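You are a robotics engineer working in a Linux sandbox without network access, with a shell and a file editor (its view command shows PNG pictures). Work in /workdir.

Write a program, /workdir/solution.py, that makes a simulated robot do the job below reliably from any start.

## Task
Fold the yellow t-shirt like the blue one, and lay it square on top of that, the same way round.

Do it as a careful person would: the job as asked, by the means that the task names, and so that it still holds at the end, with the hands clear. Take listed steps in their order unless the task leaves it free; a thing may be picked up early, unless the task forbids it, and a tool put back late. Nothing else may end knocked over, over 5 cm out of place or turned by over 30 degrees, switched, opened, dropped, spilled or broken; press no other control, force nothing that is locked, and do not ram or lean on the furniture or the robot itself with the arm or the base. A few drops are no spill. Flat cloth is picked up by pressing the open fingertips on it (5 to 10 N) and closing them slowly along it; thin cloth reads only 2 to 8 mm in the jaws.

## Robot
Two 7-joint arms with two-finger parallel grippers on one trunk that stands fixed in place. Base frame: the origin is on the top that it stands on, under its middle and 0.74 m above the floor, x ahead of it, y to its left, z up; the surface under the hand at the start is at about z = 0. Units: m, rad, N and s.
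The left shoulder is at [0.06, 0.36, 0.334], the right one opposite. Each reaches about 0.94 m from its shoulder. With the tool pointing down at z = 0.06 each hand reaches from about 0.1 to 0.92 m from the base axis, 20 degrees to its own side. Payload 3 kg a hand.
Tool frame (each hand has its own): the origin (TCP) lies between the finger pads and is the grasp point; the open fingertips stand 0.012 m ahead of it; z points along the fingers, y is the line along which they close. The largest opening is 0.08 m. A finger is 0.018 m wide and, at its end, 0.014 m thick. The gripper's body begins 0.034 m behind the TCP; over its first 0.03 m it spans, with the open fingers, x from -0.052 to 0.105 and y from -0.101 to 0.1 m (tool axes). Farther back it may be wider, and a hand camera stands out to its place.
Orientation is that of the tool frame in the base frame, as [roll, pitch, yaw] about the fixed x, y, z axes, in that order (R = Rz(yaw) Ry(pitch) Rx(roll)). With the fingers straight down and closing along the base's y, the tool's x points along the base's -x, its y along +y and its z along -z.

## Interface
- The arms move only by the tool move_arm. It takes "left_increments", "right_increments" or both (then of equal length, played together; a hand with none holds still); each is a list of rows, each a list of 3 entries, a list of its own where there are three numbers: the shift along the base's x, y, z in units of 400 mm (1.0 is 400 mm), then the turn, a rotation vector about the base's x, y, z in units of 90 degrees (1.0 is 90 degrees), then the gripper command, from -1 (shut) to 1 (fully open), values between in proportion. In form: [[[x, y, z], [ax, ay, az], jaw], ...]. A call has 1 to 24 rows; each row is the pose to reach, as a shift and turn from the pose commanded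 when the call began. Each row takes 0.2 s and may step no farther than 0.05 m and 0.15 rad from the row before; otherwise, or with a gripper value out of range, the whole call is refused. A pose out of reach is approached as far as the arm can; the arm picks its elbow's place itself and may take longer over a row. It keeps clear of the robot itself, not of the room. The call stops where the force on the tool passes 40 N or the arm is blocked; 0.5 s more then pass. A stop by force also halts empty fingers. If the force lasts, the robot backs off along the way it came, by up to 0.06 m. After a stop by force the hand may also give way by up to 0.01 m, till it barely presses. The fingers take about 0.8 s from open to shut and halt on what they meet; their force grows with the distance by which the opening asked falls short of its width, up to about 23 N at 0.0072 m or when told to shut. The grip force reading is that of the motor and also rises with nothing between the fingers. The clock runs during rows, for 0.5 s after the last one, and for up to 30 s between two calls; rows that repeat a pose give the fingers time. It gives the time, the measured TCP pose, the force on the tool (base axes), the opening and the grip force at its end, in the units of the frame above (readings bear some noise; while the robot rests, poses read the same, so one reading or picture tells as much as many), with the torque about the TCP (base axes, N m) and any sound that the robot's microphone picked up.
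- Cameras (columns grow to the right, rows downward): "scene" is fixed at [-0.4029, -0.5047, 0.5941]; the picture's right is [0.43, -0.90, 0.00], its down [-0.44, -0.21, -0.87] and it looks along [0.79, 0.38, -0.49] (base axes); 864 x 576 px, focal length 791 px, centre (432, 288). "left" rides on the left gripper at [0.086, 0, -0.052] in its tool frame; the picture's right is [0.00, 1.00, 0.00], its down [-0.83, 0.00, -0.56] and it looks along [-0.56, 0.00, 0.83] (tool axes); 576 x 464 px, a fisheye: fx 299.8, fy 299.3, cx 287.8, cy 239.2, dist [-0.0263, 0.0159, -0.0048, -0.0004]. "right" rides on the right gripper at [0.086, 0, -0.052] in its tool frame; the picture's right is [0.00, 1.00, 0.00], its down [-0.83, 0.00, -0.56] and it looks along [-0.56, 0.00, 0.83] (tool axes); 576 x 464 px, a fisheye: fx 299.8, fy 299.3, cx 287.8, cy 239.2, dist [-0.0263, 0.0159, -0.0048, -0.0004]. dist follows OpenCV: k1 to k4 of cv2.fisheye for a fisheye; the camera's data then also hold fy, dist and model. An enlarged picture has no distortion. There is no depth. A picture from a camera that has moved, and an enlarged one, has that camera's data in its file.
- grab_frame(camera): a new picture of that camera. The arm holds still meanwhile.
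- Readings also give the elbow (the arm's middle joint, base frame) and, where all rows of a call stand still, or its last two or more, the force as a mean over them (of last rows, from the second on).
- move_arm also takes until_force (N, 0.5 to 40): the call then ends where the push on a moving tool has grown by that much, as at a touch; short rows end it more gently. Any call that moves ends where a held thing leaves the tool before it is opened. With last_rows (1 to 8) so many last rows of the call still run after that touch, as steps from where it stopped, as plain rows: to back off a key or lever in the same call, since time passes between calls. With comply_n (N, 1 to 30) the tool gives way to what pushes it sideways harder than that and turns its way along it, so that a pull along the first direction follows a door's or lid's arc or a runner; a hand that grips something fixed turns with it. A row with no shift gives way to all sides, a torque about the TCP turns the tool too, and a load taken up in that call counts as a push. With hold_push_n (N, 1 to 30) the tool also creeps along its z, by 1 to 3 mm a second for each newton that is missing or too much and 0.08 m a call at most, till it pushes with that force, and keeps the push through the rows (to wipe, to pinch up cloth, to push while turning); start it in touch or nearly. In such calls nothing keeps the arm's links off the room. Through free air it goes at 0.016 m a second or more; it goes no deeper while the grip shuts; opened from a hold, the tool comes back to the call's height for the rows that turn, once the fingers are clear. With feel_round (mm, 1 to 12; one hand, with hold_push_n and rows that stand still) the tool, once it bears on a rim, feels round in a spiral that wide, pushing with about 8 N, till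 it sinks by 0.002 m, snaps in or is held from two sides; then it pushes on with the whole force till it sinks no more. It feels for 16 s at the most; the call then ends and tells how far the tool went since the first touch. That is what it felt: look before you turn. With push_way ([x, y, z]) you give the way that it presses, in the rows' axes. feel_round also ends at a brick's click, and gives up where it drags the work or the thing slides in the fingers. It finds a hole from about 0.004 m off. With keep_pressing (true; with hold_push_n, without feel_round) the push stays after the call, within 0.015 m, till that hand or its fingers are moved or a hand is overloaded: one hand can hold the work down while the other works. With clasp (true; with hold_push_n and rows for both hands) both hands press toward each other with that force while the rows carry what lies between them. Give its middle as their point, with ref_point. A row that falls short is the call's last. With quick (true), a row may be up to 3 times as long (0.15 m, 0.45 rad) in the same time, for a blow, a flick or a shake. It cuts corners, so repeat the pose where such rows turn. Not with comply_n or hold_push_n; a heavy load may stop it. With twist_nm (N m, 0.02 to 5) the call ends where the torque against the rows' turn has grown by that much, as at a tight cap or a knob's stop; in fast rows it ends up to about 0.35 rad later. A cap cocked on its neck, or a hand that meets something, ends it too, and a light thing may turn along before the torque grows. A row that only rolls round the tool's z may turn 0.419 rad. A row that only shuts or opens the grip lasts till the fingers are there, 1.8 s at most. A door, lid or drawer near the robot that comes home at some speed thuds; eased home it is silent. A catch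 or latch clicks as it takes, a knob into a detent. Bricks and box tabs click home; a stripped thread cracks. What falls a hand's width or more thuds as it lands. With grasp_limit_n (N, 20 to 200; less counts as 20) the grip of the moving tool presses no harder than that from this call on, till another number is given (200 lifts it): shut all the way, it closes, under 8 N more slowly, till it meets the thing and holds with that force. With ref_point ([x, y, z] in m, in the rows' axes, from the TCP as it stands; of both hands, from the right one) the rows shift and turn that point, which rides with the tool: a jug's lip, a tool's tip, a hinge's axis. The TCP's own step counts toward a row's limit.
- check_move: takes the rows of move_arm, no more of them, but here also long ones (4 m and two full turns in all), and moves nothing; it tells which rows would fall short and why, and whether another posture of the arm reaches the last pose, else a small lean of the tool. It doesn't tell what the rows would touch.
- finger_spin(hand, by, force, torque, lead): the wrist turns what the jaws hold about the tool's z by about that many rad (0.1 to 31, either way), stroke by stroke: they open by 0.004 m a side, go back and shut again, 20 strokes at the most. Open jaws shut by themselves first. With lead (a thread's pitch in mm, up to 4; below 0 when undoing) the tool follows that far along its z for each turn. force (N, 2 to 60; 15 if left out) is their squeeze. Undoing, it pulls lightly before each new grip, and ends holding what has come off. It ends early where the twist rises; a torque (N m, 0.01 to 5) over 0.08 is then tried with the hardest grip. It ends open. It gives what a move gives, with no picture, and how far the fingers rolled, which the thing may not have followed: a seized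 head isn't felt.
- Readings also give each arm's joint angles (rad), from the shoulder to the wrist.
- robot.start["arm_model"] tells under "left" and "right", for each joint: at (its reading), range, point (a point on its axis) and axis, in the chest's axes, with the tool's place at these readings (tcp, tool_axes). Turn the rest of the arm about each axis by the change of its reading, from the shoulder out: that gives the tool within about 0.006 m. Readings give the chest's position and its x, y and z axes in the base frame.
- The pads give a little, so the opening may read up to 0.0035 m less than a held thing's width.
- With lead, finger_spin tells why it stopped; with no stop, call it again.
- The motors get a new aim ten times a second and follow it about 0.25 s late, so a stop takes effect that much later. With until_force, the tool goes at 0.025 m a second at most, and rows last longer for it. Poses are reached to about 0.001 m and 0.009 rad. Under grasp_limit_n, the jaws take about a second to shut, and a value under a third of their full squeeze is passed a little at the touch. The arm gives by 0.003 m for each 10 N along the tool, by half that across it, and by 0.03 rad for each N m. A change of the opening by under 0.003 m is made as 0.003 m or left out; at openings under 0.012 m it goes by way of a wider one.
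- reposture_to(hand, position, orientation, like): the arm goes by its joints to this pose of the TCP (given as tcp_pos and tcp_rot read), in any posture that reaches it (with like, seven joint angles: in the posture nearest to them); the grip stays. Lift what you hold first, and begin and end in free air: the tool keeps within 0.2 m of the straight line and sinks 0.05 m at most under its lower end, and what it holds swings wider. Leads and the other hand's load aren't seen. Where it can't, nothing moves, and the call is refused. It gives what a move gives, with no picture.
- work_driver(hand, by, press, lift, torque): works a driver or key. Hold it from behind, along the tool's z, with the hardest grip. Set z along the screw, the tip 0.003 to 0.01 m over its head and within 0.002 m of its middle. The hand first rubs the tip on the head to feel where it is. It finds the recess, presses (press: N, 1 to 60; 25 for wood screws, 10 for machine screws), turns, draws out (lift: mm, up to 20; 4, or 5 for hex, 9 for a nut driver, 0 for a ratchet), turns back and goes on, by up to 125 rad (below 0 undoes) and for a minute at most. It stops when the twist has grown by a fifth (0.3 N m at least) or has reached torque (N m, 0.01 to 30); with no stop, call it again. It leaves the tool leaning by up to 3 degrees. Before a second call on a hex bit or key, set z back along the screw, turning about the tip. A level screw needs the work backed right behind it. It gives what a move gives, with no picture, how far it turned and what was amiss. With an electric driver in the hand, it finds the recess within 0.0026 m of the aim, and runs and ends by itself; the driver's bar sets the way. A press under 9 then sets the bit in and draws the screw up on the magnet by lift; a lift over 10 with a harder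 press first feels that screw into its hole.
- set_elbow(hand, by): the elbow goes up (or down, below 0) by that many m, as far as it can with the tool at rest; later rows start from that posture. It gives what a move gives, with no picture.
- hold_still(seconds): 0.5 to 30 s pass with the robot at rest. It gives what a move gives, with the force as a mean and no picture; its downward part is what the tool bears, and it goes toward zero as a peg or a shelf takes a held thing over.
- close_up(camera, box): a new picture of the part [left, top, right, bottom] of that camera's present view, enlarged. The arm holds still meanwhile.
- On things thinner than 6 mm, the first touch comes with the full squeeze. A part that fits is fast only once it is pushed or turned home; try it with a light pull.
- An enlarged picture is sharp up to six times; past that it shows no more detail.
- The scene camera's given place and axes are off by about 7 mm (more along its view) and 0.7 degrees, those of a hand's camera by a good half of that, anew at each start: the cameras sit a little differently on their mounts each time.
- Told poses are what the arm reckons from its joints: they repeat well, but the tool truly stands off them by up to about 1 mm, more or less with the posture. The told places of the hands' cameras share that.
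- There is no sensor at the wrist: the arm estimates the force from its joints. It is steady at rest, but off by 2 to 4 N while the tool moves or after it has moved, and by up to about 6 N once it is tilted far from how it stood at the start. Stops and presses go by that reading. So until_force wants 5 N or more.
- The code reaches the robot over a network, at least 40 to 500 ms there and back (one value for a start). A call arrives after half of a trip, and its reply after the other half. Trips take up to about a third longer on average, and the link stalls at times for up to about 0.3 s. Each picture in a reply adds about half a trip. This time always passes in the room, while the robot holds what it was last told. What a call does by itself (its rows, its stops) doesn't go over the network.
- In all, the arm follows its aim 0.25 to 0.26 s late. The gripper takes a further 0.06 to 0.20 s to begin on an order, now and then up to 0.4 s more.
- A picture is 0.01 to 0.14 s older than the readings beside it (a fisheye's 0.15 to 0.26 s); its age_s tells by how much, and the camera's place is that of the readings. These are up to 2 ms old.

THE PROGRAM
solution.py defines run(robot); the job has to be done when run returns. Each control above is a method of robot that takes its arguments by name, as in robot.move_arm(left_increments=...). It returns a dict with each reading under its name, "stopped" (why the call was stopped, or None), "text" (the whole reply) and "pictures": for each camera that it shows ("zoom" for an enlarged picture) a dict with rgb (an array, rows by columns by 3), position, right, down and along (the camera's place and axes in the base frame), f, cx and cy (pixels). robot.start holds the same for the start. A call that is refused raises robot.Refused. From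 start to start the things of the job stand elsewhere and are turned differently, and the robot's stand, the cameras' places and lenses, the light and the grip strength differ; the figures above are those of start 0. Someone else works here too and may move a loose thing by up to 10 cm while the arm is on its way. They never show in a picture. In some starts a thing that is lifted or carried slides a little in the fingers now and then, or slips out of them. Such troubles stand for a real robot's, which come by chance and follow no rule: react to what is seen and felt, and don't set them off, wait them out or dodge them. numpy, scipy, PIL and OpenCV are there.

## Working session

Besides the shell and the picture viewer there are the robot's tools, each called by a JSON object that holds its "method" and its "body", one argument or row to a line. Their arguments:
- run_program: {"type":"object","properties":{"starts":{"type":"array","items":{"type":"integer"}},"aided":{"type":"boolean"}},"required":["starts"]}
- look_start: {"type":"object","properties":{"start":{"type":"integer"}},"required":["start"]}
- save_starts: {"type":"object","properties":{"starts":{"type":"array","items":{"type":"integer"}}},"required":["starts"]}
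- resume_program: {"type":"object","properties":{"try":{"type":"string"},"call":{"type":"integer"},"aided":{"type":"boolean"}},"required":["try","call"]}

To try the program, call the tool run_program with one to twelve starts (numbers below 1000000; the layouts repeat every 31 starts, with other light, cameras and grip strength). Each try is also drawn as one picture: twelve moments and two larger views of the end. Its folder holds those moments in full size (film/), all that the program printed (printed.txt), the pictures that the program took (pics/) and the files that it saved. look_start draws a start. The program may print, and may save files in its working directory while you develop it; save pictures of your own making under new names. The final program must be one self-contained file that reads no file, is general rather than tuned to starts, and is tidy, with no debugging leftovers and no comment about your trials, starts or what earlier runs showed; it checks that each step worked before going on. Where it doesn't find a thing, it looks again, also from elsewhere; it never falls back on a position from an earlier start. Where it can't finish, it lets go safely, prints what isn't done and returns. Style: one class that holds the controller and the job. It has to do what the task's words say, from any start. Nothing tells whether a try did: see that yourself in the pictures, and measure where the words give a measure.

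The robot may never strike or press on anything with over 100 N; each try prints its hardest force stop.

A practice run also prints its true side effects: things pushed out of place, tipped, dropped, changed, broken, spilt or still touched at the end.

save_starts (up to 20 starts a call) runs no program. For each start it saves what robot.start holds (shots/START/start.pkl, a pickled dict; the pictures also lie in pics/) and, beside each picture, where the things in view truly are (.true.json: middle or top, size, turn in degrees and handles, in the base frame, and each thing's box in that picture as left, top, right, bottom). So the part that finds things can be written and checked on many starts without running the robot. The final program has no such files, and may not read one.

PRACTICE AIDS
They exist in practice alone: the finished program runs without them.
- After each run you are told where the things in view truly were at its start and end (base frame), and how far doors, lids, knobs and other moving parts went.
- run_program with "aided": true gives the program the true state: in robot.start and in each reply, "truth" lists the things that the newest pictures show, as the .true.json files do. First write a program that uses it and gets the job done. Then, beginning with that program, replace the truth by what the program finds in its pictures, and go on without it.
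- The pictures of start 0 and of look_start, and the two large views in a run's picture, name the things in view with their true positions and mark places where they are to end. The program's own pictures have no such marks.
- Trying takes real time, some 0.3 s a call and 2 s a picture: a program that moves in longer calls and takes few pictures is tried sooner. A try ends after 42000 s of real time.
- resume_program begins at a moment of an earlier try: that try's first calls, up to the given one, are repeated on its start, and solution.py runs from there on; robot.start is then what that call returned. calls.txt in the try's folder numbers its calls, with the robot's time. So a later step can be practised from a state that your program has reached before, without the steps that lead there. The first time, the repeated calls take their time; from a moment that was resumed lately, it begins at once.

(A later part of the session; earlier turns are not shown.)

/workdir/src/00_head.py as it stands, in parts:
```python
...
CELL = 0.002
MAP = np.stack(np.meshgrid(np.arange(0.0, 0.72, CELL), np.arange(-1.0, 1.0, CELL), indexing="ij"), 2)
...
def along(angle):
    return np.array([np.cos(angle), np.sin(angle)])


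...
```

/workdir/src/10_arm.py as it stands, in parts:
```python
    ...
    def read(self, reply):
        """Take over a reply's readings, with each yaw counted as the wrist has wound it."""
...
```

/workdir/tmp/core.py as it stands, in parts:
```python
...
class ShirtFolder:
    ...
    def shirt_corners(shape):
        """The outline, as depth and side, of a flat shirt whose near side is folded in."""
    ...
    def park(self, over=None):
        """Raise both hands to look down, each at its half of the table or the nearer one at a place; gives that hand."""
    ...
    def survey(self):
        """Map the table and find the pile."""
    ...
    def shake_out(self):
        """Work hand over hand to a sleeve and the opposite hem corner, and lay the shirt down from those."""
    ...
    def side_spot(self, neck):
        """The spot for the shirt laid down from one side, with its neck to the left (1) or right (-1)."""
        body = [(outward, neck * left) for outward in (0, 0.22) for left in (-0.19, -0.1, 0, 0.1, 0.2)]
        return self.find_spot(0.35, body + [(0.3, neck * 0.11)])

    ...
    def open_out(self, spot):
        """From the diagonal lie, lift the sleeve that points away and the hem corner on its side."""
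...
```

```bash
cd /workdir && cat src/30_cloth.py src/40_job.py
```

```text
    # ------------------------------------------------------------ hands at work

    def at(self, hand, place, height, yaw=None, tilt=0.0, opening=None):
        """A pose for a hand; yaw and opening stay as they are unless given."""
        now = self.pose[hand]
        return np.array([*place[:2], height, now[3] if yaw is None else yaw, tilt, 0.0,
                         now[6] if opening is None else opening])

    def go(self, route, stiffness, step=0.045):
        """Plan and follow a route whose poses have the same stiffness for both hands."""
        self.follow(self.plan(route, {h: stiffness for h in route}), step)

    def reach(self, hand, place):
        """How awkward a place on the table is for a hand: 0 where it is neither too near nor too far."""
        radius = np.linalg.norm(np.asarray(place) - self.shoulder(hand), axis=-1)
        crowding = 0.24 - np.linalg.norm(np.asarray(place) - self.shoulder(OTHER[hand]), axis=-1)
        return np.maximum(0, np.maximum.reduce([0.33 - radius, radius - 0.77, crowding]))

    def park(self, over=None):
        """Raise both hands to look down, each at its half of the table or the nearer one at a place; gives that hand."""
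        places = {h: (0.38, 0.34 * SIDE[h]) for h in HANDS}
        near = None if over is None else HANDS[int(over[1] < 0)]
        if near:
            places[near] = (np.clip(over[0] + 0.03, 0.36, 0.42), over[1])
            places[OTHER[near]] = (0.38, -SIDE[near] * max(0.34, 0.42 - abs(over[1])))
        self.go({h: [np.r_[self.pose[h][:2], max(self.pose[h][2], 0.15), self.pose[h][3:]],
                     self.at(h, places[h], 0.52, yaw=0.0, tilt=0.35, opening=0.08)] for h in HANDS}, [LOOSE, AIMING])
        for h in HANDS:
            if abs(self.state[h + "_joint angles"][2]) > 0.5:
                self.straighten(h, self.pose[h])
        return near

    def straighten(self, hand, pose):
        """Go to a pose by the joints, with the elbow upright."""
        turn = heading(pose[:2] - self.shoulder(hand)) * -SIDE[hand]
        orientation = Rotation.from_matrix(tool_axes(pose[3:6])).as_euler("xyz")
        try:
            self.read(self.robot.reposture_to(hand=hand, position=pose[:3].tolist(), orientation=orientation.tolist(),
                                              like=[turn, -0.4, 0, 2.0, 0, 2.0, turn]))
        except self.robot.Refused:
            pass

    def take(self, grips, onward=None, stiffness=(), either_way=HANDS):
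        """Pinch the cloth, in postures that suit the way onward (rows of x, y, z, turn); gives that way's poses."""
        route = {}
        for h, grip in grips.items():
            yaw = heading(grip.out) + np.pi / 2
            route[h] = [self.at(h, grip.place, grip.level + rise, yaw, opening=grip.gap) for rise in (0.1, 0.03)]
            route[h] += [self.at(h, row, row[2], yaw + row[3], opening=0.0) for row in (onward or {}).get(h, ())]
        route = self.plan(route, {h: [LOOSE, PINCHING, *stiffness] for h in route}, either_way)
        self.follow({h: poses[:2] for h, poses in route.items()})
        self.press({h: grip.level for h, grip in grips.items()})
        rows = {}
        for h, grip in grips.items():
            share = np.array([0.2, 0.4, 0.6, 0.8, 1.0, 1.0, 1.0, 1.0])
            rows[h] = np.tile(self.pose[h], (len(share), 1))
            rows[h][:, 6] *= 1 - share
            rows[h][:, :2] -= np.outer(np.minimum(share, 0.85) * grip.gap / 2 * grip.anchored, grip.out)
            rows[h] = rows[h][[0, 1, 2, 3, 4, 7]]
        self.send(rows)
        self.trace("pinched")
        if not all(self.holds(h) for h in grips):
            raise Trouble("a pinch came up empty")
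        return {h: poses[2:] for h, poses in route.items()}

    def press(self, levels):
        """Lower the open fingertips in small steps till they bear on the cloth with 5 to 10 N."""
        idle = {h: self.state[h + "_ft_force"][2] for h in levels}
        drops = {h: self.pose[h][2] - level - TIP - 0.0035 for h, level in levels.items()}
        shares = np.array([0.5, 0.75, 0.9, 1.0])
        for _ in range(8):
            self.send({h: self.pose[h] - np.outer(shares * drop, np.eye(7)[2]) for h, drop in drops.items()})
            pushes = {h: self.state[h + "_ft_force"][2] - idle[h] for h in levels}
            self.trace("press", z=np.array([self.pose[h][2] for h in levels]) * 1000, push=np.array(list(pushes.values())))
            drops = {h: np.clip((8 - push) * 0.0003, -0.003, 0.003) for h, push in pushes.items() if not 5 <= push <= 11}
            shares = np.ones(1)
            if not drops:
                return

    def holds(self, hand):
        return self.opening[hand] == 0 and self.state[hand + "_width"] > 0.0008

    def release(self, hands, opening=0.04):
        self.send({h: np.r_[self.pose[h][:6], opening][None] for h in hands})

    def stretch(self):
        """Draw the hands apart till the cloth between them is taut; gives their distance without the stretch."""
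        hand = min(HANDS, key=lambda h: abs(self.pose[h][1]))
        way = unit(self.pose[hand][:3] - self.pose[OTHER[hand]][:3])
        reply = self.send({hand: self.pose[hand] + np.outer(np.arange(1, 9) * 0.02, np.r_[way, 0, 0, 0, 0])},
                          until_force=5)
        self.trace("state", span=np.linalg.norm(self.pose["left"][:3] - self.pose["right"][:3]))
        if not (reply["stopped"] and all(self.holds(h) for h in HANDS)):
            raise Trouble("the cloth did not come taut")
        return 0.92 * np.linalg.norm(self.pose["left"][:3] - self.pose["right"][:3])

    def find_spot(self, span, cloth):
        """Where to lay cloth held by two hands: their middle and the heading in which it trails away from them.

        cloth lists its points as distance outward from the hands and to their left."""
        x, y, angle = (g.ravel() for g in np.meshgrid(np.arange(0.16, 0.4, 0.01), np.arange(-0.6, 0.6, 0.01),
                                                      np.arange(-0.3, 0.31, 0.1)))
        out = along(angle).T

        def place(outward, left):
            return np.column_stack([x, y]) + outward * out + left * out[:, ::-1] * [-1, 1]

        cost = 0.01 * np.abs(angle) + 0.01 * np.abs(y)
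        far, right, left = self.table
        for point in cloth:
            points = place(*point)
            room = ndimage.map_coordinates(self.room, ((points - MAP[0, 0]) / CELL).T, order=0, mode="nearest")
            loose = point[0] > 0.25 and self.walls[1] > far + 0.1
            cost += np.maximum(0, 0.035 - room) + np.maximum(0, points[:, 0] - far + 0.03) * (0.3 if loose else 1.5)
        for h in HANDS:
            end, start = (place(outward, SIDE[h] * span / 2) for outward in (0.02, 0.32))
            cost += self.reach(h, end) + 0.5 * self.reach(h, start) + 0.3 * np.maximum(0, start[:, 0] - self.walls[1] + 0.1)
            cost += 2 * np.maximum(0, np.maximum(end[:, 1] - left, right - end[:, 1]) + 0.09)
        best = np.argmin(cost)
        self.trace("spot", x=x[best], y=y[best], angle=angle[best], cost=cost[best])
        return np.array([x[best], y[best]]), angle[best]

    def laying(self, spot, span, depth, turn):
        """The hands' way, as rows of x, y, z, turn, that hangs cloth free and trails it onto the table at a spot."""
        middle, angle = spot
        first = min(depth + 0.06, self.walls[1] - 0.06 - middle[0] - abs(np.sin(angle)) * span / 2)
        stations = [(first - 0.02, depth + 0.07), (first, depth + 0.01), (first - 0.07, depth - 0.035), (0.05, 0.04),
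                    (0.02, 0.018)]
        return {h: [(*(middle + axes_of(angle) @ [outward, SIDE[h] * span / 2]), height, turn)
                    for outward, height in stations] for h in HANDS}

    def lay(self, spot, span, depth):
        """Lay down what the two hands hold, and let go."""
        turn = wrap(spot[1] + np.pi / 2 - heading(self.pose["left"][:2] - self.pose["right"][:2]))
        way = self.laying(spot, span, depth, turn)
        route = self.plan({h: [self.at(h, row, row[2], self.pose[h][3] + row[3]) for row in way[h]] for h in HANDS},
                          {h: [HOLDING] * 5 for h in HANDS})
        self.set_down(route)

    def set_down(self, route):
        self.follow({h: poses[:-4] for h, poses in route.items()}, 0.04)
        self.trace("hanging")
        self.follow({h: poses[-4:] for h, poses in route.items()}, 0.03)
        self.release(route)

    # ------------------------------------------------------------------ the job

    def survey(self):
        """Map the table and find the pile."""
        self.park()
        pictures = {h: self.photo(h) for h in HANDS}
        self.map_table(pictures)
        piles = [(abs(pile.middle[1] - self.pose[h][1]), pile) for h in HANDS if (pile := self.find_pile(pictures[h]))]
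        self.pile = min(piles, key=lambda found: found[0])[1]
        view = np.where(MAP[..., 1:] > 0, *(self.top_view(pictures[h], 0.01) for h in HANDS))
        self.shirt_at = MAP[self.yellow(view)].mean(0)
        self.trace("survey", table=self.table, walls=self.walls, pile=self.pile, shirt=self.shirt_at)

    def look(self, height=0.004):
        """A sharp picture of the shirt from above, and its patch on the map."""
        hand = self.park(self.shirt_at)
        picture = self.robot.close_up(camera=hand, box=[108, 20, 468, 380])["pictures"]["zoom"]
        view = self.top_view(picture, height)
        mask = self.yellow(view)
        if not mask.any():
            raise Trouble("the shirt is not where it was")
        self.shirt_at = MAP[mask].mean(0)
        self.trace("look", view=view, hand=hand)
        return picture, mask

    def within(self, mask, point, inset):
        """The point of a patch nearest to one given that lies inset from its rim and clear of the table's edge."""
        points = MAP[(ndimage.distance_transform_edt(mask) * CELL >= inset) & (MAP[..., 0] < self.table[0] - 0.025)]
        return points[np.argmin(np.linalg.norm(points - point, axis=1))]

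    def hang_length(self, hand):
        """How far the shirt hangs below a hand, as the other hand's camera sees it."""
        picture, top = self.photo(OTHER[hand]), self.pose[hand][:3]
        across = np.r_[along(heading(top[:2] - picture["position"][:2]) + np.pi / 2), 0]
        drop, aside = np.meshgrid(np.arange(0, top[2] + 0.03, CELL), np.arange(-0.2, 0.2, CELL), indexing="ij")
        mask = self.yellow(self.sample(picture, top + aside[..., None] * across - drop[..., None] * [0, 0, 1]))
        return min(drop[mask].max(), 0.5) if mask.any() else 0.2

    def take_lowest(self, hand, spot):
        """Let the shirt hang from a hand, trail its lowest end onto the table and pinch that with the other hand."""
        other, side = OTHER[hand], SIDE[hand]
        watch = self.at(other, spot + [0.02, -side * 0.3], 0.34, side * np.pi / 2, tilt=-0.3, opening=0.08)
        aside = self.at(other, (max(self.pose[other][0], 0.36), -side * max(-side * self.pose[other][1], -side * watch[1])),
                        max(self.pose[other][2], 0.32))
        yaw = np.clip(self.pose[hand][3] * -side, 0.0, 2.0) * -side
        self.go({hand: [self.at(hand, (self.pose[hand][:2] + spot) / 2, max(0.3, self.pose[hand][2])),
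                        self.at(hand, spot, 0.55, yaw)], other: [aside, watch]}, [LOOSE, HOLDING])
        length = self.hang_length(hand)
        self.trace("state", length=length)
        self.go({hand: [self.at(hand, spot, min(length + 0.02, 0.54)),
                        self.at(hand, spot + [0.03, side * 0.25], max(length - 0.21, 0.08))],
                 other: [self.at(other, spot + [0.02, -side * 0.26], 0.32, tilt=0.0),
                         self.at(other, spot + [0.02, -side * 0.07], 0.24, tilt=0.25)]}, [LOOSE, HOLDING], 0.035)
        view = self.top_view(self.photo(other), 0.004)
        mask = self.yellow(view) & (np.linalg.norm(MAP - spot, axis=2) < 0.2)
        if not mask.any():
            raise Trouble("the shirt's end did not reach the table")
        tip, out = self.tip_of(mask, [0, -side])
        self.trace("tip", view=view, points=[tip])
        self.take({other: Grip(tip - 0.018 * out, out[::-1] * [-1, 1], 0.04, anchored=False)})
        return length

    def shake_out(self):
        """Work hand over hand to a sleeve and the opposite hem corner, and lay the shirt down from those."""
        _, mask = self.look(0.012)
        choices = [(self.reach(h, tip) + max(0, 0.06 - self.room[self.cell(tip)]) + max(0, tip[0] - self.table[0] + 0.05)
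                    + 0.01 * self.chance.random(), h, tip, out)
                   for tip, out in (self.tip_of(mask, along(a)) for a in np.arange(0, 6.2, 0.5)) for h in HANDS]
        _, hand, tip, out = min(choices, key=lambda choice: choice[0])
        self.take({hand: Grip(self.within(mask, tip - 0.02 * out, 0.005), out[::-1] * [-1, 1], 0.05, 0.002, False)})
        spots = np.column_stack([np.full(41, 0.38), np.linspace(-0.2, 0.2, 41)])
        spot = max(spots, key=lambda p: min(self.room[self.cell(p)], 0.15) - 0.2 * abs(p[1]))
        for turn in range(6):
            length = self.take_lowest(hand, spot)
            if turn and length > 0.42:
                middle = spot[1] + np.clip(spot[1], -0.1, 0.1)
                self.go({h: [self.at(h, self.pose[h], 0.15 + self.pose[h][2] / 2),
                             self.at(h, (0.42, middle + SIDE[h] * 0.2), 0.37)] for h in HANDS}, [LOOSE, HOLDING])
                span = self.stretch()
                if span > 0.43:
                    spot = self.find_spot(span, [(0, -span / 2), (0, -0.1), (0, 0), (0, 0.1), (0, span / 2), (0.23, -0.1), (0.23, 0.1)])
                    self.lay(spot, span - 0.01, 0.26)
                    self.shirt_at = spot[0] + 0.1 * along(spot[1])
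                    return spot
            self.release([hand], 0.07)
            hand = OTHER[hand]
        raise Trouble("the shirt does not hang by its corners")

    @staticmethod
    def cell(point):
        return tuple(np.clip(np.round((point - MAP[0, 0]) / CELL).astype(int), 0, np.array(MAP.shape[:2]) - 1))

    def side_spot(self, neck):
        """The spot for the shirt laid down from one side, with its neck to the left (1) or right (-1)."""
        body = [(outward, neck * left) for outward in (0, 0.22) for left in (-0.19, -0.1, 0, 0.1, 0.2)]
        return self.find_spot(0.35, body + [(0.3, neck * 0.11)])

    def turn_over(self, shoulder, hem, span=None):
        """Lift the shirt by a shoulder and the hem on that side, and trail it down with that side nearest."""
        neck = np.sign(shoulder.place[1] - hem.place[1])
        grips = dict(zip(HANDS, (shoulder, hem)[::int(neck)]))
        spot = self.side_spot(neck)
        apart = grips["left"].place - grips["right"].place
        turn = wrap(spot[1] + np.pi / 2 - heading(apart))
        first = span or max(np.linalg.norm(apart), 0.3)
        way = self.laying(spot, first, 0.3 if span else 0.34, turn)
        for h in HANDS:
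            way[h].insert(0, (*(0.6 * grips[h].place + 0.4 * np.array(way[h][0][:2])), 0.2, 0.4 * turn))
        route = self.take(grips, way, [HOLDING] * 6)
        if span:
            self.set_down(route)
        else:
            self.follow({h: poses[:2] for h, poses in route.items()})
            self.lay(spot, self.stretch(), 0.34)
        self.shirt_at = spot[0] + 0.13 * along(spot[1])

    def open_out(self, spot):
        """From the diagonal lie, lift the sleeve that points away and the hem corner on its side."""
        _, mask = self.look()
        rim = self.outline(mask)
        outward, left = ((rim - spot[0]) @ axes_of(spot[1])).T
        cuff, ends = np.argmax(outward), [np.argmax(way * left - 0.3 * outward) for way in (1, -1)]
        paths, hollows = [], []
        for end, other in (ends, ends[::-1]):
            step = 1 if (end - cuff) % len(rim) < (other - cuff) % len(rim) else -1
            paths.append(rim[(cuff + step * np.arange((step * (end - cuff)) % len(rim) + 1)) % len(rim)])
            chord = paths[-1][-1] - rim[cuff]
            inward = unit(chord[::-1] * [-1, 1]) * np.sign((rim[other] - rim[cuff]) @ (chord[::-1] * [-1, 1]))
            hollows.append(((paths[-1] - rim[cuff]) @ inward).max() - 0.2 * np.linalg.norm(chord))
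        to_hem, to_top = paths if hollows[0] > hollows[1] else paths[::-1]
        seam = to_top[np.argmax(np.linalg.norm(to_top - to_top[0], axis=1) > 0.11)]
        shoulder = self.within(mask, seam, 0.014)
        tip, out = self.tip_of(mask, unit(to_hem[-1] - to_top[-1]))
        hem = tip - 0.018 * out
        self.trace("open_out", hollows=np.array(hollows), points=[shoulder, hem, rim[cuff]])
        self.turn_over(Grip(shoulder, unit(seam - shoulder)[::-1] * [-1, 1], 0.04, anchored=False),
                       Grip(hem, out[::-1] * [-1, 1], 0.04, anchored=False))

    def lay_flat(self):
        """Turn the shirt over till it lies flat on its face with the near side folded in; gives how it lies."""
        for _ in range(4):
            picture, mask = self.look()
            lie = self.fit_shirt(mask)
            front = self.neckline(picture, lie.collar, lie.frame, 0.004)[0]
            corners = lie.collar + self.shirt_corners(lie.shape) @ lie.frame
            near_top, near_hem, far_pit, far_hem, near_length, far_length, _, sleeve = lie.shape
            self.trace("lie", shape=lie.shape, error=lie.error, front=front, lines=[corners])
            if lie.error > 0.012:
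                break
            if (front < 0.42 and lie.error < 0.006 and 0.07 < near_top < 0.11 and 0.2 < near_hem + far_hem < 0.26
                    and sleeve > 0.6):
                return lie, mask
            out = unit(corners[1] - corners[0])
            shoulder = self.within(mask, lie.collar + [0.04, 0.09] @ lie.frame, 0.012)
            corner = self.tip_of(mask & (np.linalg.norm(MAP - corners[1], axis=2) < 0.04) & (MAP[..., 0] < self.table[0]), out + lie.frame[0])[0]
            hem = self.within(mask, corner - self.hem_in * out - 0.014 * lie.frame[0], 0.011)
            self.trace("grips", points=[shoulder, hem])
            self.turn_over(Grip(shoulder, lie.frame[1], 0.04, anchored=False), Grip(hem, out, self.hem_gap, anchored=False),
                           np.clip(np.linalg.norm(shoulder - hem), 0.345, 0.36) + 0.005)
        raise Trouble("the shirt does not come to lie flat")

    def fold_far_side(self, lie, mask):
        """Fold the far hem corner and sleeve in, so that the shirt is as wide as the blue one."""
        corners = lie.collar + self.shirt_corners(lie.shape) @ lie.frame
        down = unit(corners[0] - corners[-1])
        out = down[::-1] * [-1, 1] * np.sign(lie.frame[1] @ (down[::-1] * [-1, 1]))
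        top = lie.collar + [0.03, np.clip(WIDTH - lie.shape[0], 0.08, 0.1)] @ lie.frame
        bottom = corners[0] + WIDTH * out
        out = unit(out - (out @ unit(bottom - top)) * unit(bottom - top))
        corner = self.tip_of(mask & (np.linalg.norm(MAP - corners[1], axis=2) < 0.04), out + down)[0]
        pair = [Grip(self.within(mask, corners[4], 0.016), out, 0.04), Grip(corner - 0.009 * out - 0.014 * down, out, 0.032)]
        grips, way = dict(zip(HANDS, sorted(pair, key=lambda grip: -grip.place[1]))), {}
        for h, grip in grips.items():
            held = grip.place - grip.gap / 2 * out
            radius = (held - top) @ out
            way[h] = [(*(held - radius * (1 - c) * out - 0.006 * (c < 0) * out), 0.022 + s * max(radius, 0.02), 0.0)
                      for c, s in ((0.55, 0.55), (0.0, 0.9), (-0.65, 0.55), (-1.0, 0.0))]
        self.trace("fold", points=[g.place for g in pair], lines=[[top, bottom]])
        self.follow(self.take(grips, way, [HOLDING] * 4), 0.025)
        self.let_fall(grips, -out)
        return down

    def let_fall(self, hands, onward):
        """Open the jaws while moving on, so that the pinched edge falls forward."""
        self.send({h: np.array([np.r_[self.pose[h][:2] + shift * onward, self.pose[h][2] + rise, self.pose[h][3:6], 0.025]
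                                for shift, rise in ((0, 0), (0, 0), (0.004, 0), (0.018, 0.003), (0.032, 0.01), (0.04, 0.03))])
                   for h in hands})

    def fold_in_half(self, down):
        """Carry the end that lies nearer to the robot's middle over the other; gives the collar end's heading and if it is on top."""
        _, mask = self.look(0.008)
        points = MAP[mask]
        angle = np.radians(cv2.minAreaRect(points.astype(np.float32))[2])
        down = max((along(angle + k * np.pi / 2) for k in range(4)), key=lambda way: way @ down)
        neck_first = abs((points.mean(0) - 0.2 * down)[1]) < abs((points.mean(0) + 0.2 * down)[1]) + 0.1
        out = -down if neck_first else down
        across = out[::-1] * [-1, 1] * np.sign(-out[1])
        depth, side = points @ out, points @ across
        last, first = np.percentile(depth, [0.3, 99.7])
        edges = np.percentile(side[np.abs(depth - first + 0.06) < 0.02], [1, 99]) + [0.022, -0.022]
        ends = np.percentile(side[np.abs(depth - last - 0.06) < 0.02], [1, 99])
        fold = (first + last) / 2 - 0.005 * (1 if neck_first else -1)
        inset = 0.034 if neck_first else 0.016
        near = HANDS[int(points.mean(0)[1] < 0)]
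        pull = np.clip(abs((last * out + edges[0] * across)[1]) - 0.38, 0, 0.3)
        options = []
        for order in ((OTHER[near], near), (near, OTHER[near])):
            grips, way = {}, {}
            for h, edge in zip(order, edges):
                grips[h] = Grip((first - inset) * out + edge * across, out, 0.045, 0.002)
                radius = first - inset - 0.0225 - fold
                stations = [(radius + pull / 2, 0.05, 0), (radius + pull, 0.055, 0)] if pull else []
                stations += [(pull + c * radius, 0.025 + s * radius, (1 - c) / 2) for c, s in
                             ((0.55, 0.6), (0.0, 0.9), (-0.55, 0.58), (-0.9, 0.2), (-1.03, 0.02))]
                way[h] = [(*((fold + d) * out + (edge + share * (ends.mean() - edges.mean())) * across), z, 0.0)
                          for d, z, share in stations]
            options.append((grips, way))
        grips, way = options[0]
        self.trace("half", neck_first=neck_first, pull=pull, length=first - last, edges=edges, ends=ends, points=[g.place for g in grips.values()])
        self.follow(self.take(grips, way, [HOLDING] * len(way[near])), 0.03)
        self.let_fall(grips, -out)
        self.shirt_at = (fold + pull - 0.1) * out + ends.mean() * across
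        return -out, neck_first
```

```bash
cd /workdir && cat dev/build.sh dev/devbase.py dev/e7.py dev/dry.py dev/mock.py dev/m.py
```

```text
#!/bin/sh
# build.sh [experiment.py]: core for offline tests, and solution.py
cd /workdir; cat src/[0-9]*.py > tmp/core.py
[ -n "$1" ] && cat tmp/core.py dev/devbase.py "$1" > solution.py && python -m py_compile solution.py
true


import os, time, pickle


class Dev(ShirtFolder):
    def __init__(self, robot):
        self.t0 = time.time()
        self.S = int(os.getcwd().split('start')[-1].split('_')[0]) if 'start' in os.getcwd() else 0
        self.tee = None
        self.nshot = 0
        self.hem_in, self.hem_gap = [(0.046, 0.04), (0.04, 0.06), (0.044, 0.08)][self.S % 3]
        super().__init__(robot)
        for h in HANDS:
            if robot.start[h + '_width'] < 0.02:
                self.opening[h] = 0.0
        self.read(robot.start)

    def trace(self, *words, **things):
        np.set_printoptions(precision=3, suppress=True, linewidth=250)
        s = self.state
        view, pts, lines = things.pop('view', None), things.pop('points', ()), things.pop('lines', ())
        if view is not None:
            self.view = view
        if words[0] == 'look':
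            self.shot_y = self.shirt_at[1]
            self.photo(things.pop('hand'))
        if view is not None and words[0] != 'look' or len(pts) or len(lines):
            self.shot(words[0], self.view, pts, lines)
        if words[0] == 'hanging':
            self.photo('scene')
        if words and words[0] in ('pinched', 'state', 'hanging'):
            words += tuple(f"{h[0]}:{self.pose[h][:6]} F{s[h+'_ft_force']} w={s[h+'_width']} q={np.round(s[h+'_joint angles'],1).tolist()}" for h in HANDS)
        with open('log.txt', 'a') as f:
            print(f"{s['time']:6.1f} {time.time()-self.t0:5.0f}", *words, *(f"{k}={np.round(v,3) if isinstance(v,(float,np.floating,np.ndarray)) else v}" for k, v in things.items()), file=f)

    def photo(self, hand):
        r = self.robot.grab_frame(camera=hand)
        self.state = dict(self.state, time=r.get('time', self.state['time']))
        for t in r.get('truth', []):
            if 'yellow' in t['name']:
                self.tee = t
                self.trace(f'<{hand}>', t.get('own_corners'), 'neck', t.get('neck'), 'open', t.get('lies_open'), 'top', t['top_z'], {k: v for k, v in t.items() if k not in ('name', 'centre', 'corners', 'top_z', 'own_corners', 'lies_open', 'neck', 'box')} or '')
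        return r['pictures'][hand]

    def send(self, rows, **options):
        r = super().send(rows, **options)
        if r['stopped']:
            self.trace('STOP', r['stopped'][:140])
        return r

    def ease(self, route, stiffness, rounds):
        r = super().ease(route, stiffness, rounds)
        if r[2] > 0.008 and rounds > 2:
            ch = {h: np.vstack([self.pose[h], p]) for h, p in r[0].items()}
            n = len(next(iter(ch.values()))) - 1
            f = self.faults({h: self.spread(c, np.full(n, 8))[None] for h, c in ch.items()})[0].reshape(n, 8, -1).max(1)
            names = [h[0] + '.' + k for h in HANDS if h in ch for k in 'joint lag wall mast foot table self'.split()] + ['arms']
            self.trace('  faults', [(int(i), names[j], round(float(f[i, j]), 3)) for i, j in zip(*np.nonzero(f > 0.006))], {h: np.round(p[[0, -1], :6], 2).tolist() for h, p in r[0].items()})
        return r

    def shot(self, tag, view, pts=(), lines=()):
        im = np.ascontiguousarray(view[::-1, ::-1])
        px = lambda p: (int(round((MAP[0, -1, 1] - p[1]) / CELL)), int(round((MAP[-1, 0, 0] - p[0]) / CELL)))
        for x in np.arange(0.1, 0.71, 0.1):
            for y in np.arange(-0.9, 0.91, 0.1):
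                cv2.circle(im, px((x, y)), 1 if abs(y) > .01 else 2, (255, 255, 255), -1)
        for i, p in enumerate(pts):
            cv2.circle(im, px(p), 3, [(255, 0, 0), (0, 255, 0), (0, 0, 255), (255, 0, 255), (0, 255, 255)][i % 5], -1)
        for l in lines:
            cv2.polylines(im, [np.array([px(p) for p in l])], True, (0, 255, 255), 1)
        c = px((0, getattr(self, 'shot_y', -0.35)))[0]
        self.nshot += 1
        cv2.imwrite(f'v{self.nshot:02d}_{tag}.png', im[40:-10, max(c - 210, 0):c + 210, ::-1])


class X(Dev):
    def transfer(self, collar_way, collar_up):
        pic, mask = self.look(0.015)
        self.shot('packet', self.view)
        pts = MAP[mask]
        angle = np.radians(cv2.minAreaRect(pts.astype(np.float32))[2])
        e = max((along(angle + k * np.pi / 2) for k in range(4)), key=lambda w: -w @ collar_way)
        ac = e[::-1] * [-1, 1]
        d, s = np.percentile(pts @ e, [0.5, 99.5]), np.percentile(pts @ ac, [1, 99])
        self.trace('packet', size=np.array([d[1] - d[0], s[1] - s[0]]))
        p = (d[1] - 0.018) * e + s.mean() * ac
        pile = self.pile; u = -along(pile.heading)
        end = pile.middle + (0.107 - 0.04) * u
        hand = min(HANDS, key=lambda h: self.reach(h, p) + self.reach(h, end) + self.reach(h, end - 0.2 * u))
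        turn = wrap(heading(u) - heading(e if collar_up else -e))
        way = [(*(p - 0.1 * e), 0.14, 0), (*(p - 0.17 * e), 0.27, 0), (*(end - 0.21 * u), 0.29, turn), (*(end - 0.21 * u), 0.245, turn), (*(end - 0.16 * u), 0.215, turn), (*(end - 0.03 * u), 0.085, turn), (*end, 0.066, turn)]
        o = OTHER[hand]
        self.go({o: [self.at(o, (0.3, SIDE[o] * 0.62), 0.5)]}, [LOOSE])
        route = self.take({hand: Grip(p, e, 0.05, 0.005)}, {hand: way}, [HOLDING] * 7)
        self.set_down(route)
        self.shirt_at = pile.middle
        self.look(0.055); self.shot('final', self.view)

    def job(self):
        self.survey()
        self.open_out(self.shake_out())
        down = self.fold_far_side(*self.lay_flat())
        self.transfer(*self.fold_in_half(down))


def run(robot):
    x = X(robot)
    try:
        x.job()
    except Trouble as e:
        x.trace('state', 'TROUBLE', e)
        print('trouble', e)
import sys, os, time; sys.path[:0]=['/workdir/dev','/workdir']
S=int(sys.argv[1]); os.makedirs(f'/workdir/tmp/dry_start{S}',exist_ok=True); os.chdir(f'/workdir/tmp/dry_start{S}')
if os.path.exists('log.txt'): os.remove('log.txt')
import solution as so; from mock import Mock
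exec(sys.argv[2] if len(sys.argv)>2 else '')
so.run(Mock(S)); print(open('log.txt').read())
"""offline stand-in for the robot: kinematics only"""
import sys, pickle; sys.path.insert(0,'/workdir/dev')
import numpy as np, kin
from scipy.spatial.transform import Rotation as Rot
class Mock:
    class Refused(Exception): pass
    def __init__(s, start):
        s.n = start
        s.start = pickle.load(open(f'/workdir/shots/{start}/start.pkl','rb'))
        s.q = {h: np.array(s.start[h+'_joint angles'])[None] for h in ('left','right')}; s.t = 0; s.hist=[]
    def reply(s):
        r = dict(stopped=None, time=s.t)
        for h, sd in (('left',1),('right',-1)):
            _,_,t,R = kin.fk(s.q[h], sd)
            r[h+'_tcp_pos']=t[0].tolist(); r[h+'_tcp_rot']=Rot.from_matrix(R[0]).as_euler('xyz').tolist(); r[h+'_joint angles']=s.q[h][0].tolist()
            r[h+'_width']=0.004; r[h+'_ft_force']=[0,0,0]; r[h+'_grip_force']=20
        return r
    def move_arm(s, **kw):
        for h, sd in (('left',1),('right',-1)):
            rows = kw.get(h+'_increments')
            if not rows: continue
            _,_,t,R = kin.fk(s.q[h], sd); last=(np.zeros(3),Rot.identity())
            for sh, tu, j in rows:
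                sh=np.array(sh)*.4; tu=Rot.from_rotvec(np.array(tu)*np.pi/2)
                assert np.linalg.norm(sh-last[0])<=(.15 if kw.get('quick') else .05) and (tu*last[1].inv()).magnitude()<=(.45 if kw.get('quick') else .15), 'step'
                last=(sh,tu)
                p=t[0]+sh
                if kw.get('until_force'): p[2]=max(p[2],0.014)
                s.q[h]=kin.ik(s.q[h],sd,p,tu.as_matrix()@R[0])
            n=len(rows)
        s.t += .2*n+.7
        return s.reply()
    def reposture_to(s, hand, position, orientation, like):
        s.q[hand]=kin.ik(np.array(like,float), 1 if hand=='left' else -1, np.array(position), Rot.from_euler('xyz',orientation).as_matrix(), it=20); s.t+=2
        return s.reply()
    def hold_still(s, seconds): s.t+=seconds; return s.reply()
    def grab_frame(s, camera):
        import glob, vis
        d = glob.glob(f'/workdir/runs/00[567]_start{s.n}/pics/')[0]
        p = vis.load(d + {'left': '002_left.png', 'right': '003_right.png', 'scene': '000_scene.png'}[camera])
        return dict(pictures={camera: p}, time=s.t, truth=s.truth)
    def close_up(s, camera, box):
        r = s.grab_frame(camera); r['pictures']['zoom'] = r['pictures'][camera]; return r
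    truth = [dict(name='yellow', own_corners=[[.25,-.6,0],[.48,-.55,0],[.48,-.2,0],[.1,-.3,0]], neck=[.3,-.18,0], top_z=0.01)]
import sys; sys.path.insert(0,'/workdir/dev')
from vis import *
# usage: m.py out cols width patterns...
out, cols, w = sys.argv[1], int(sys.argv[2]), int(sys.argv[3])
fs = [f for p in sys.argv[4:] for f in sorted(glob.glob(p)) if '/000_' not in f]
save(out, montage(fs, cols, w, [f.split('/')[1].split('_')[1][5:] + ' ' + os.path.basename(f)[:-4] for f in fs]))
```

```bash
cd /workdir && cat > dev/synth.py <<'EOF'
"""dry run with a synthetic flat shirt from lay_flat on"""
import numpy as np, cv2
def install(so):
    X = so.X; MAP, CELL = so.MAP, so.CELL
    def poly(c):
        m = np.zeros(MAP.shape[:2], np.uint8)
        cv2.fillPoly(m, [np.round((np.array(c) - MAP[0, 0]) / CELL)[:, ::-1].astype(np.int32)], 1); return m > 0
    def look(self, height=0):
        hand = self.park(self.shirt_at)
        m = self.fake.pop(0)(self)
        self.view = np.dstack([m * 200, m * 160, m * 0]).astype(np.uint8); self.shirt_at = MAP[m].mean(0); self.shot_y = self.shirt_at[1]
        return None, m
    X.look = look
    X.neckline = lambda self, *a: (self.fronts.pop(0), 0)
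    def job(self):
        self.survey()
        neck = getattr(so, 'NECK', 1)
        mid, ang = self.side_spot(neck)
        fr = np.array([-neck * so.along(ang + np.pi / 2), so.along(ang)])
        col = mid + 0.09 * fr[1] - 0.2 * fr[0]
        flat = lambda s: poly(col + s.shirt_corners([.09, .09, .138, .138, .405, .405, 0, 1]) @ fr)
        strip = lambda s: poly(col + np.array([[0, -.09], [0, .094], [.405, .094], [.405, -.09]]) @ fr)
        def packet(s):
            return poly(s.shirt_at + np.array([[-.107, -.09], [-.107, .094], [.107, .094], [.107, -.09]]) @ fr)
        self.fake = [flat, flat, strip, packet, packet]; self.fronts = [0.6, 0.2]
        self.shirt_at = col + 0.2 * fr[0]
        self.finish()
    X.job = job
EOF
python - <<'EOF'
import re
s=open('/workdir/dev/e7.py').read()
s=s.replace("""        self.open_out(self.shake_out())
        down =""","""        self.open_out(self.shake_out())
        self.finish()

    def finish(self):
        down =""")
open('/workdir/dev/e7.py','w').write(s)
s=open('/workdir/dev/mock.py').read()
s=s.replace("r = dict(stopped=None, time=s.t)","r = dict(stopped=None, time=s.t, text='')")
s=s.replace("r[h+'_ft_force']=[0,0,0]","r[h+'_ft_force']=[0,0,max(0,(0.018-t[0][2])*3000)]")
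open('/workdir/dev/mock.py','w').write(s)
EOF
dev/build.sh dev/e7.py && for s in 16 0 13; do echo == $s; timeout 250 python dev/dry.py $s "import synth; synth.install(so)" 2>&1 | grep -v -e '<left>' -e '<right>' -e '<scene>' -e press | cut -c1-330; done
```

```text
== 16
trouble no clear way for the arms
   0.0     0 plan cost=0.04 worst=0.0
   2.9     0 floor match=0.5580000281333923
   2.9     0 pile ends=[0.022 0.007]
   2.9     0 pile ends=[0.005 0.017]
   2.9     0 survey table=[ 0.51  -0.726  0.67 ] walls=[-0.23   1.    -0.766  0.71 ] pile=Pile(middle=array([0.318, 0.322]), heading=np.float64(-3.141592653589793), length=0.21199999749660492, width=0.17599999904632568) shirt=[ 0.24  -0.124]
   2.9     0 spot x=0.26 y=-0.43 angle=0.0 cost=0.047
   2.9     0 plan cost=0.012 worst=0.0
   4.4     1 fits costs=[np.float64(0.01), np.float64(2.63)]
   4.4     1 lie shape=[ 0.09   0.091  0.138  0.137  0.404  0.404 -0.003  0.994] error=0.0 front=0.6
   4.4     1 grips
   4.4     1 spot x=0.26 y=-0.43 angle=0.0 cost=0.047
   4.4     2 plan cost=0.4 worst=0.001
  12.3     2 pinched l:[ 0.44  -0.27   0.016 -1.568 -0.033 -0.   ] F[0, 0, np.float64(7.499999999496524)] w=0.004 q=[0.8, 1.0, 0.3, 1.3, -0.3, 0.8, -0.4] r:[ 0.448 -0.62   0.015 -1.571 -0.    -0.   ] F[0, 0, np.float64(7.500000000148586)] w=0.004 q=[-0.4, 0.5, -0.1, 2.5, 0.2, 0.2, 0.8]
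  15.0     2 hanging l:[ 0.6   -0.252  0.37  -1.659 -0.084  0.259] F[0, 0, 0] w=0.004 q=[0.8, 0.9, 0.3, 0.7, -0.3, 1.3, -0.7] r:[ 0.6   -0.608  0.37  -1.594 -0.     0.   ] F[0, 0, 0] w=0.004 q=[-0.2, 0.1, -0.2, 1.8, 0.0, 1.2, 1.1]
  20.4     2 plan cost=0.079 worst=0.0
  24.9     3 fits costs=[np.float64(0.01), np.float64(2.63)]
  24.9     3 lie shape=[ 0.09   0.091  0.138  0.137  0.404  0.404 -0.003  0.994] error=0.0 front=0.2
  24.9     3 fold
  24.9     3   faults [(0, 'l.lag', 0.024), (1, 'l.joint', 0.087), (1, 'l.lag', 0.021), (2, 'l.joint', 0.092), (2, 'l.lag', 0.019), (3, 'l.joint', 0.045), (4, 'l.joint', 0.042)] {'left': [[0.48, -0.34, 0.1, -1.57, 0.0, 0.0], [0.42, -0.34, 0.02, -1.57, 0.0, 0.0]], 'right': [[0.48, -0.62, 0.1, 1.57, 0.0, 0.0], [0.42, -0.62, 0.02, 
  24.9     3   faults [(0, 'l.lag', 0.024), (1, 'l.joint', 0.087), (1, 'l.lag', 0.021), (2, 'l.joint', 0.092), (2, 'l.lag', 0.019), (3, 'l.joint', 0.045), (4, 'l.joint', 0.042)] {'left': [[0.48, -0.34, 0.1, -1.57, 0.0, 0.0], [0.42, -0.34, 0.02, -1.57, 0.0, 0.0]], 'right': [[0.48, -0.62, 0.1, -1.57, 0.0, 0.0], [0.42, -0.62, 0.02,
  24.9     3 plan cost=74.405 worst=0.084
  24.9     3 state TROUBLE no clear way for the arms l:[ 0.38  0.34  0.52  0.    0.35 -0.  ] F[0, 0, 0] w=0.004 q=[0.3, -0.5, -0.1, 2.0, -0.0, 1.9, 0.1] r:[ 0.42 -0.43  0.52 -0.    0.35  0.  ] F[0, 0, 0] w=0.004 q=[-0.3, -0.4, 0.1, 1.9, -0.0, 1.9, -0.2]

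== 0
trouble no clear way for the arms
   0.0     0 plan cost=0.098 worst=0.002
   3.9     0 floor match=0.09600000083446503
   3.9     0 pile ends=[0.02  0.006]
   3.9     0 survey table=[ 0.652 -0.928  0.478] walls=[-0.23   0.692 -0.968  0.518] pile=Pile(middle=array([ 0.224, -0.599]), heading=np.float64(0.0624186203523025), length=0.21570411324501038, width=0.17790289223194122) shirt=[ 0.245 -0.144]
   3.9     0 spot x=0.31 y=-0.05 angle=0.2 cost=0.022
   3.9     0 plan cost=0.032 worst=0.0
   8.2     1 fits costs=[np.float64(0.04), np.float64(2.68)]
   8.2     1 lie shape=[ 0.09   0.091  0.137  0.137  0.404  0.405 -0.008  0.998] error=0.001 front=0.6
   8.2     1 grips
   8.2     1 spot x=0.31 y=-0.05 angle=0.2 cost=0.022
   8.2     2 plan cost=0.551 worst=0.001
  15.9     2 pinched l:[ 0.456  0.142  0.015 -1.374 -0.018 -0.   ] F[0, 0, np.float64(7.500000000720253)] w=0.004 q=[0.3, 0.5, 0.2, 2.5, -0.3, 0.2, -0.6] r:[ 0.526 -0.202  0.015  1.764  0.002 -0.   ] F[0, 0, np.float64(7.500000000008489)] w=0.004 q=[0.5, 0.5, -0.1, 2.4, 0.2, 0.3, -1.6]
  18.6     2 hanging l:[ 0.536  0.177  0.37  -1.37   0.003  0.005] F[0, 0, 0] w=0.004 q=[0.1, -0.1, 0.3, 2.1, 0.0, 1.1, -1.0] r:[ 0.607 -0.172  0.37   1.792  0.058 -0.248] F[0, 0, 0] w=0.004 q=[0.6, -0.1, -0.2, 2.1, -0.1, 0.9, -1.4]
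  23.8     2 plan cost=0.073 worst=0.001
  28.3     2 fits costs=[np.float64(0.04), np.float64(2.68)]
  28.3     2 lie shape=[ 0.09   0.091  0.137  0.137  0.404  0.405 -0.008  0.998] error=0.001 front=0.2
  28.3     2 fold
  28.3     2 plan cost=0.088 worst=0.0
  36.0     3 pinched l:[ 0.559  0.087  0.016 -1.373 -0.     0.   ] F[0, 0, np.float64(7.4999999999179785)] w=0.004 q=[0.4, 0.6, 0.1, 2.1, -0.1, 0.4, -0.8] r:[ 0.549 -0.197  0.016  1.769 -0.    -0.   ] F[0, 0, np.float64(7.499999999948162)] w=0.004 q=[0.2, 0.5, 0.1, 2.3, -0.1, 0.3, -1.3]
  41.0     3 plan cost=0.052 worst=0.0
  45.5     3 half neck_first=True pull=0.0 length=0.404 edges=[0.316 0.455] ends=[0.294 0.477]
  45.5     3 plan cost=1.898 worst=0.003
  58.0     3 pinched l:[ 0.303  0.098  0.016  0.13  -0.214 -0.   ] F[0, 0, np.float64(7.350000863700041)] w=0.004 q=[1.3, 0.4, -0.2, 2.8, 0.9, -0.2, 0.4] r:[ 0.438  0.126  0.016  3.351 -0.206 -0.   ] F[0, 0, np.float64(7.349999999723276)] w=0.004 q=[0.3, 0.9, 0.6, 1.8, -0.5, 0.8, -2.2]
  64.2     4 plan cost=0.764 worst=0.005
  74.2     4 packet size=[0.214 0.182]
  74.2     4   faults [(0, 'l.joint', 0.026), (0, 'l.lag', 0.016), (0, 'l.wall', 0.159), (0, 'l.self', 0.027)] {'left': [[0.3, 0.62, 0.5, 0.09, 0.65, 1.92], [0.3, 0.62, 0.5, 0.09, 0.65, 1.92]]}
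  74.2     4 plan cost=158.19 worst=0.131
  74.2     4 state TROUBLE no clear way for the arms l:[ 0.38   0.34   0.52  -0.251  0.364 -0.002] F[0, 0, 0] w=0.004 q=[0.4, -0.5, -0.2, 2.0, -0.1, 2.0, -0.1] r:[ 0.42  -0.137  0.52   0.008  0.351  0.   ] F[0, 0, 0] w=0.004 q=[0.5, -0.2, -0.1, 1.8, 0.2, 1.9, 0.5]

== 13
trouble no clear way for the arms
   0.0     0 plan cost=0.036 worst=0.0
   2.5     0 floor match=0.050999999046325684
   2.5     0 pile ends=[0.007 0.019]
   2.5     0 pile ends=[0.009 0.022]
   2.5     0 survey table=[ 0.664 -0.718  0.674] walls=[-0.23   0.704 -0.758  0.714] pile=Pile(middle=array([ 0.304, -0.22 ]), heading=np.float64(-0.1448124469083112), length=0.21176007390022278, width=0.17704394459724426) shirt=[0.218 0.058]
   2.5     0 spot x=0.3 y=0.31 angle=-0.3 cost=0.022
   2.5     0 plan cost=0.012 worst=0.0
   3.8     1 fits costs=[np.float64(0.04), np.float64(3.44)]
   3.8     1 lie shape=[0.09  0.09  0.138 0.138 0.405 0.406 0.    0.993] error=0.001 front=0.6
   3.8     1 grips
   3.8     1 spot x=0.3 y=0.31 angle=-0.3 cost=0.022
   3.8     2 plan cost=0.365 worst=0.001
  11.1     2 pinched l:[ 0.52   0.41   0.016  1.27  -0.    -0.   ] F[0, 0, np.float64(7.499999999974933)] w=0.004 q=[-0.2, 0.5, 0.0, 2.5, -0.1, 0.2, 1.2] r:[ 0.424  0.072  0.016  1.267 -0.     0.   ] F[0, 0, np.float64(7.49999999993967)] w=0.004 q=[0.7, 0.6, 0.2, 2.1, -0.2, 0.4, -0.2]
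  13.8     2 hanging l:[ 0.612  0.4    0.37   1.226 -0.047 -0.131] F[0, 0, 0] w=0.004 q=[-0.2, -0.1, 0.1, 2.1, 0.0, 1.0, 1.1] r:[ 0.507  0.06   0.37   1.244 -0.    -0.   ] F[0, 0, 0] w=0.004 q=[0.5, 0.2, 0.2, 1.7, -0.0, 1.2, -0.5]
  19.0     2 plan cost=0.065 worst=0.0
  23.1     2 fits costs=[np.float64(0.04), np.float64(3.44)]
  23.1     2 lie shape=[0.09  0.09  0.138 0.138 0.405 0.406 0.    0.993] error=0.001 front=0.2
  23.1     2 fold
  23.1     2 plan cost=0.088 worst=0.0
  30.8     2 pinched l:[ 0.584  0.311  0.016 -1.871  0.     0.   ] F[0, 0, np.float64(7.499999999926513)] w=0.004 q=[0.1, 0.6, 0.0, 2.3, -0.0, 0.3, -1.8] r:[ 0.441  0.066  0.016  1.271 -0.     0.   ] F[0, 0, np.float64(7.4999999999243485)] w=0.004 q=[0.7, 0.6, 0.1, 2.1, -0.2, 0.4, -0.3]
  35.8     2 plan cost=0.093 worst=0.001
  40.9     3 half neck_first=False pull=0.114 length=0.404 edges=[0.219 0.357] ends=[0.197 0.378]
  40.9     3   faults [(0, 'r.lag', 0.301), (0, 'r.mast', 0.062), (1, 'r.joint', 0.064), (1, 'r.lag', 0.142), (1, 'arms', 0.068), (2, 'r.joint', 0.058), (2, 'arms', 0.006), (3, 'r.joint', 0.01), (3, 'r.mast', 0.008), (4, 'r.joint', 0.05), (5, 'r.joint', 0.096), (5, 'arms', 0.058), (6, 'r.joint', 0.14), (6, 'r.lag', 0.006), (6, '
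  40.9     4   faults [(0, 'r.lag', 0.011), (0, 'arms', 0.078), (1, 'arms', 0.089), (2, 'arms', 0.064), (3, 'arms', 0.06), (4, 'arms', 0.03), (5, 'arms', 0.012), (6, 'arms', 0.022), (7, 'arms', 0.068), (8, 'arms', 0.064)] {'right': [[0.27, 0.12, 0.1, 2.98, 0.01, -0.39], [0.33, 0.34, 0.03, 2.82, 0.19, -0.08]], 'left': [[0.4, 0.08
  40.9     4 plan cost=22.722 worst=0.028
  40.9     4 state TROUBLE no clear way for the arms l:[ 0.42   0.269  0.52  -0.001  0.35  -0.   ] F[0, 0, 0] w=0.004 q=[-0.4, -0.4, 0.4, 1.9, 0.2, 1.9, 0.1] r:[ 0.38 -0.34  0.52 -0.    0.35 -0.  ] F[0, 0, 0] w=0.004 q=[0.3, -0.5, -0.2, 2.0, -0.0, 1.9, 0.2]
```

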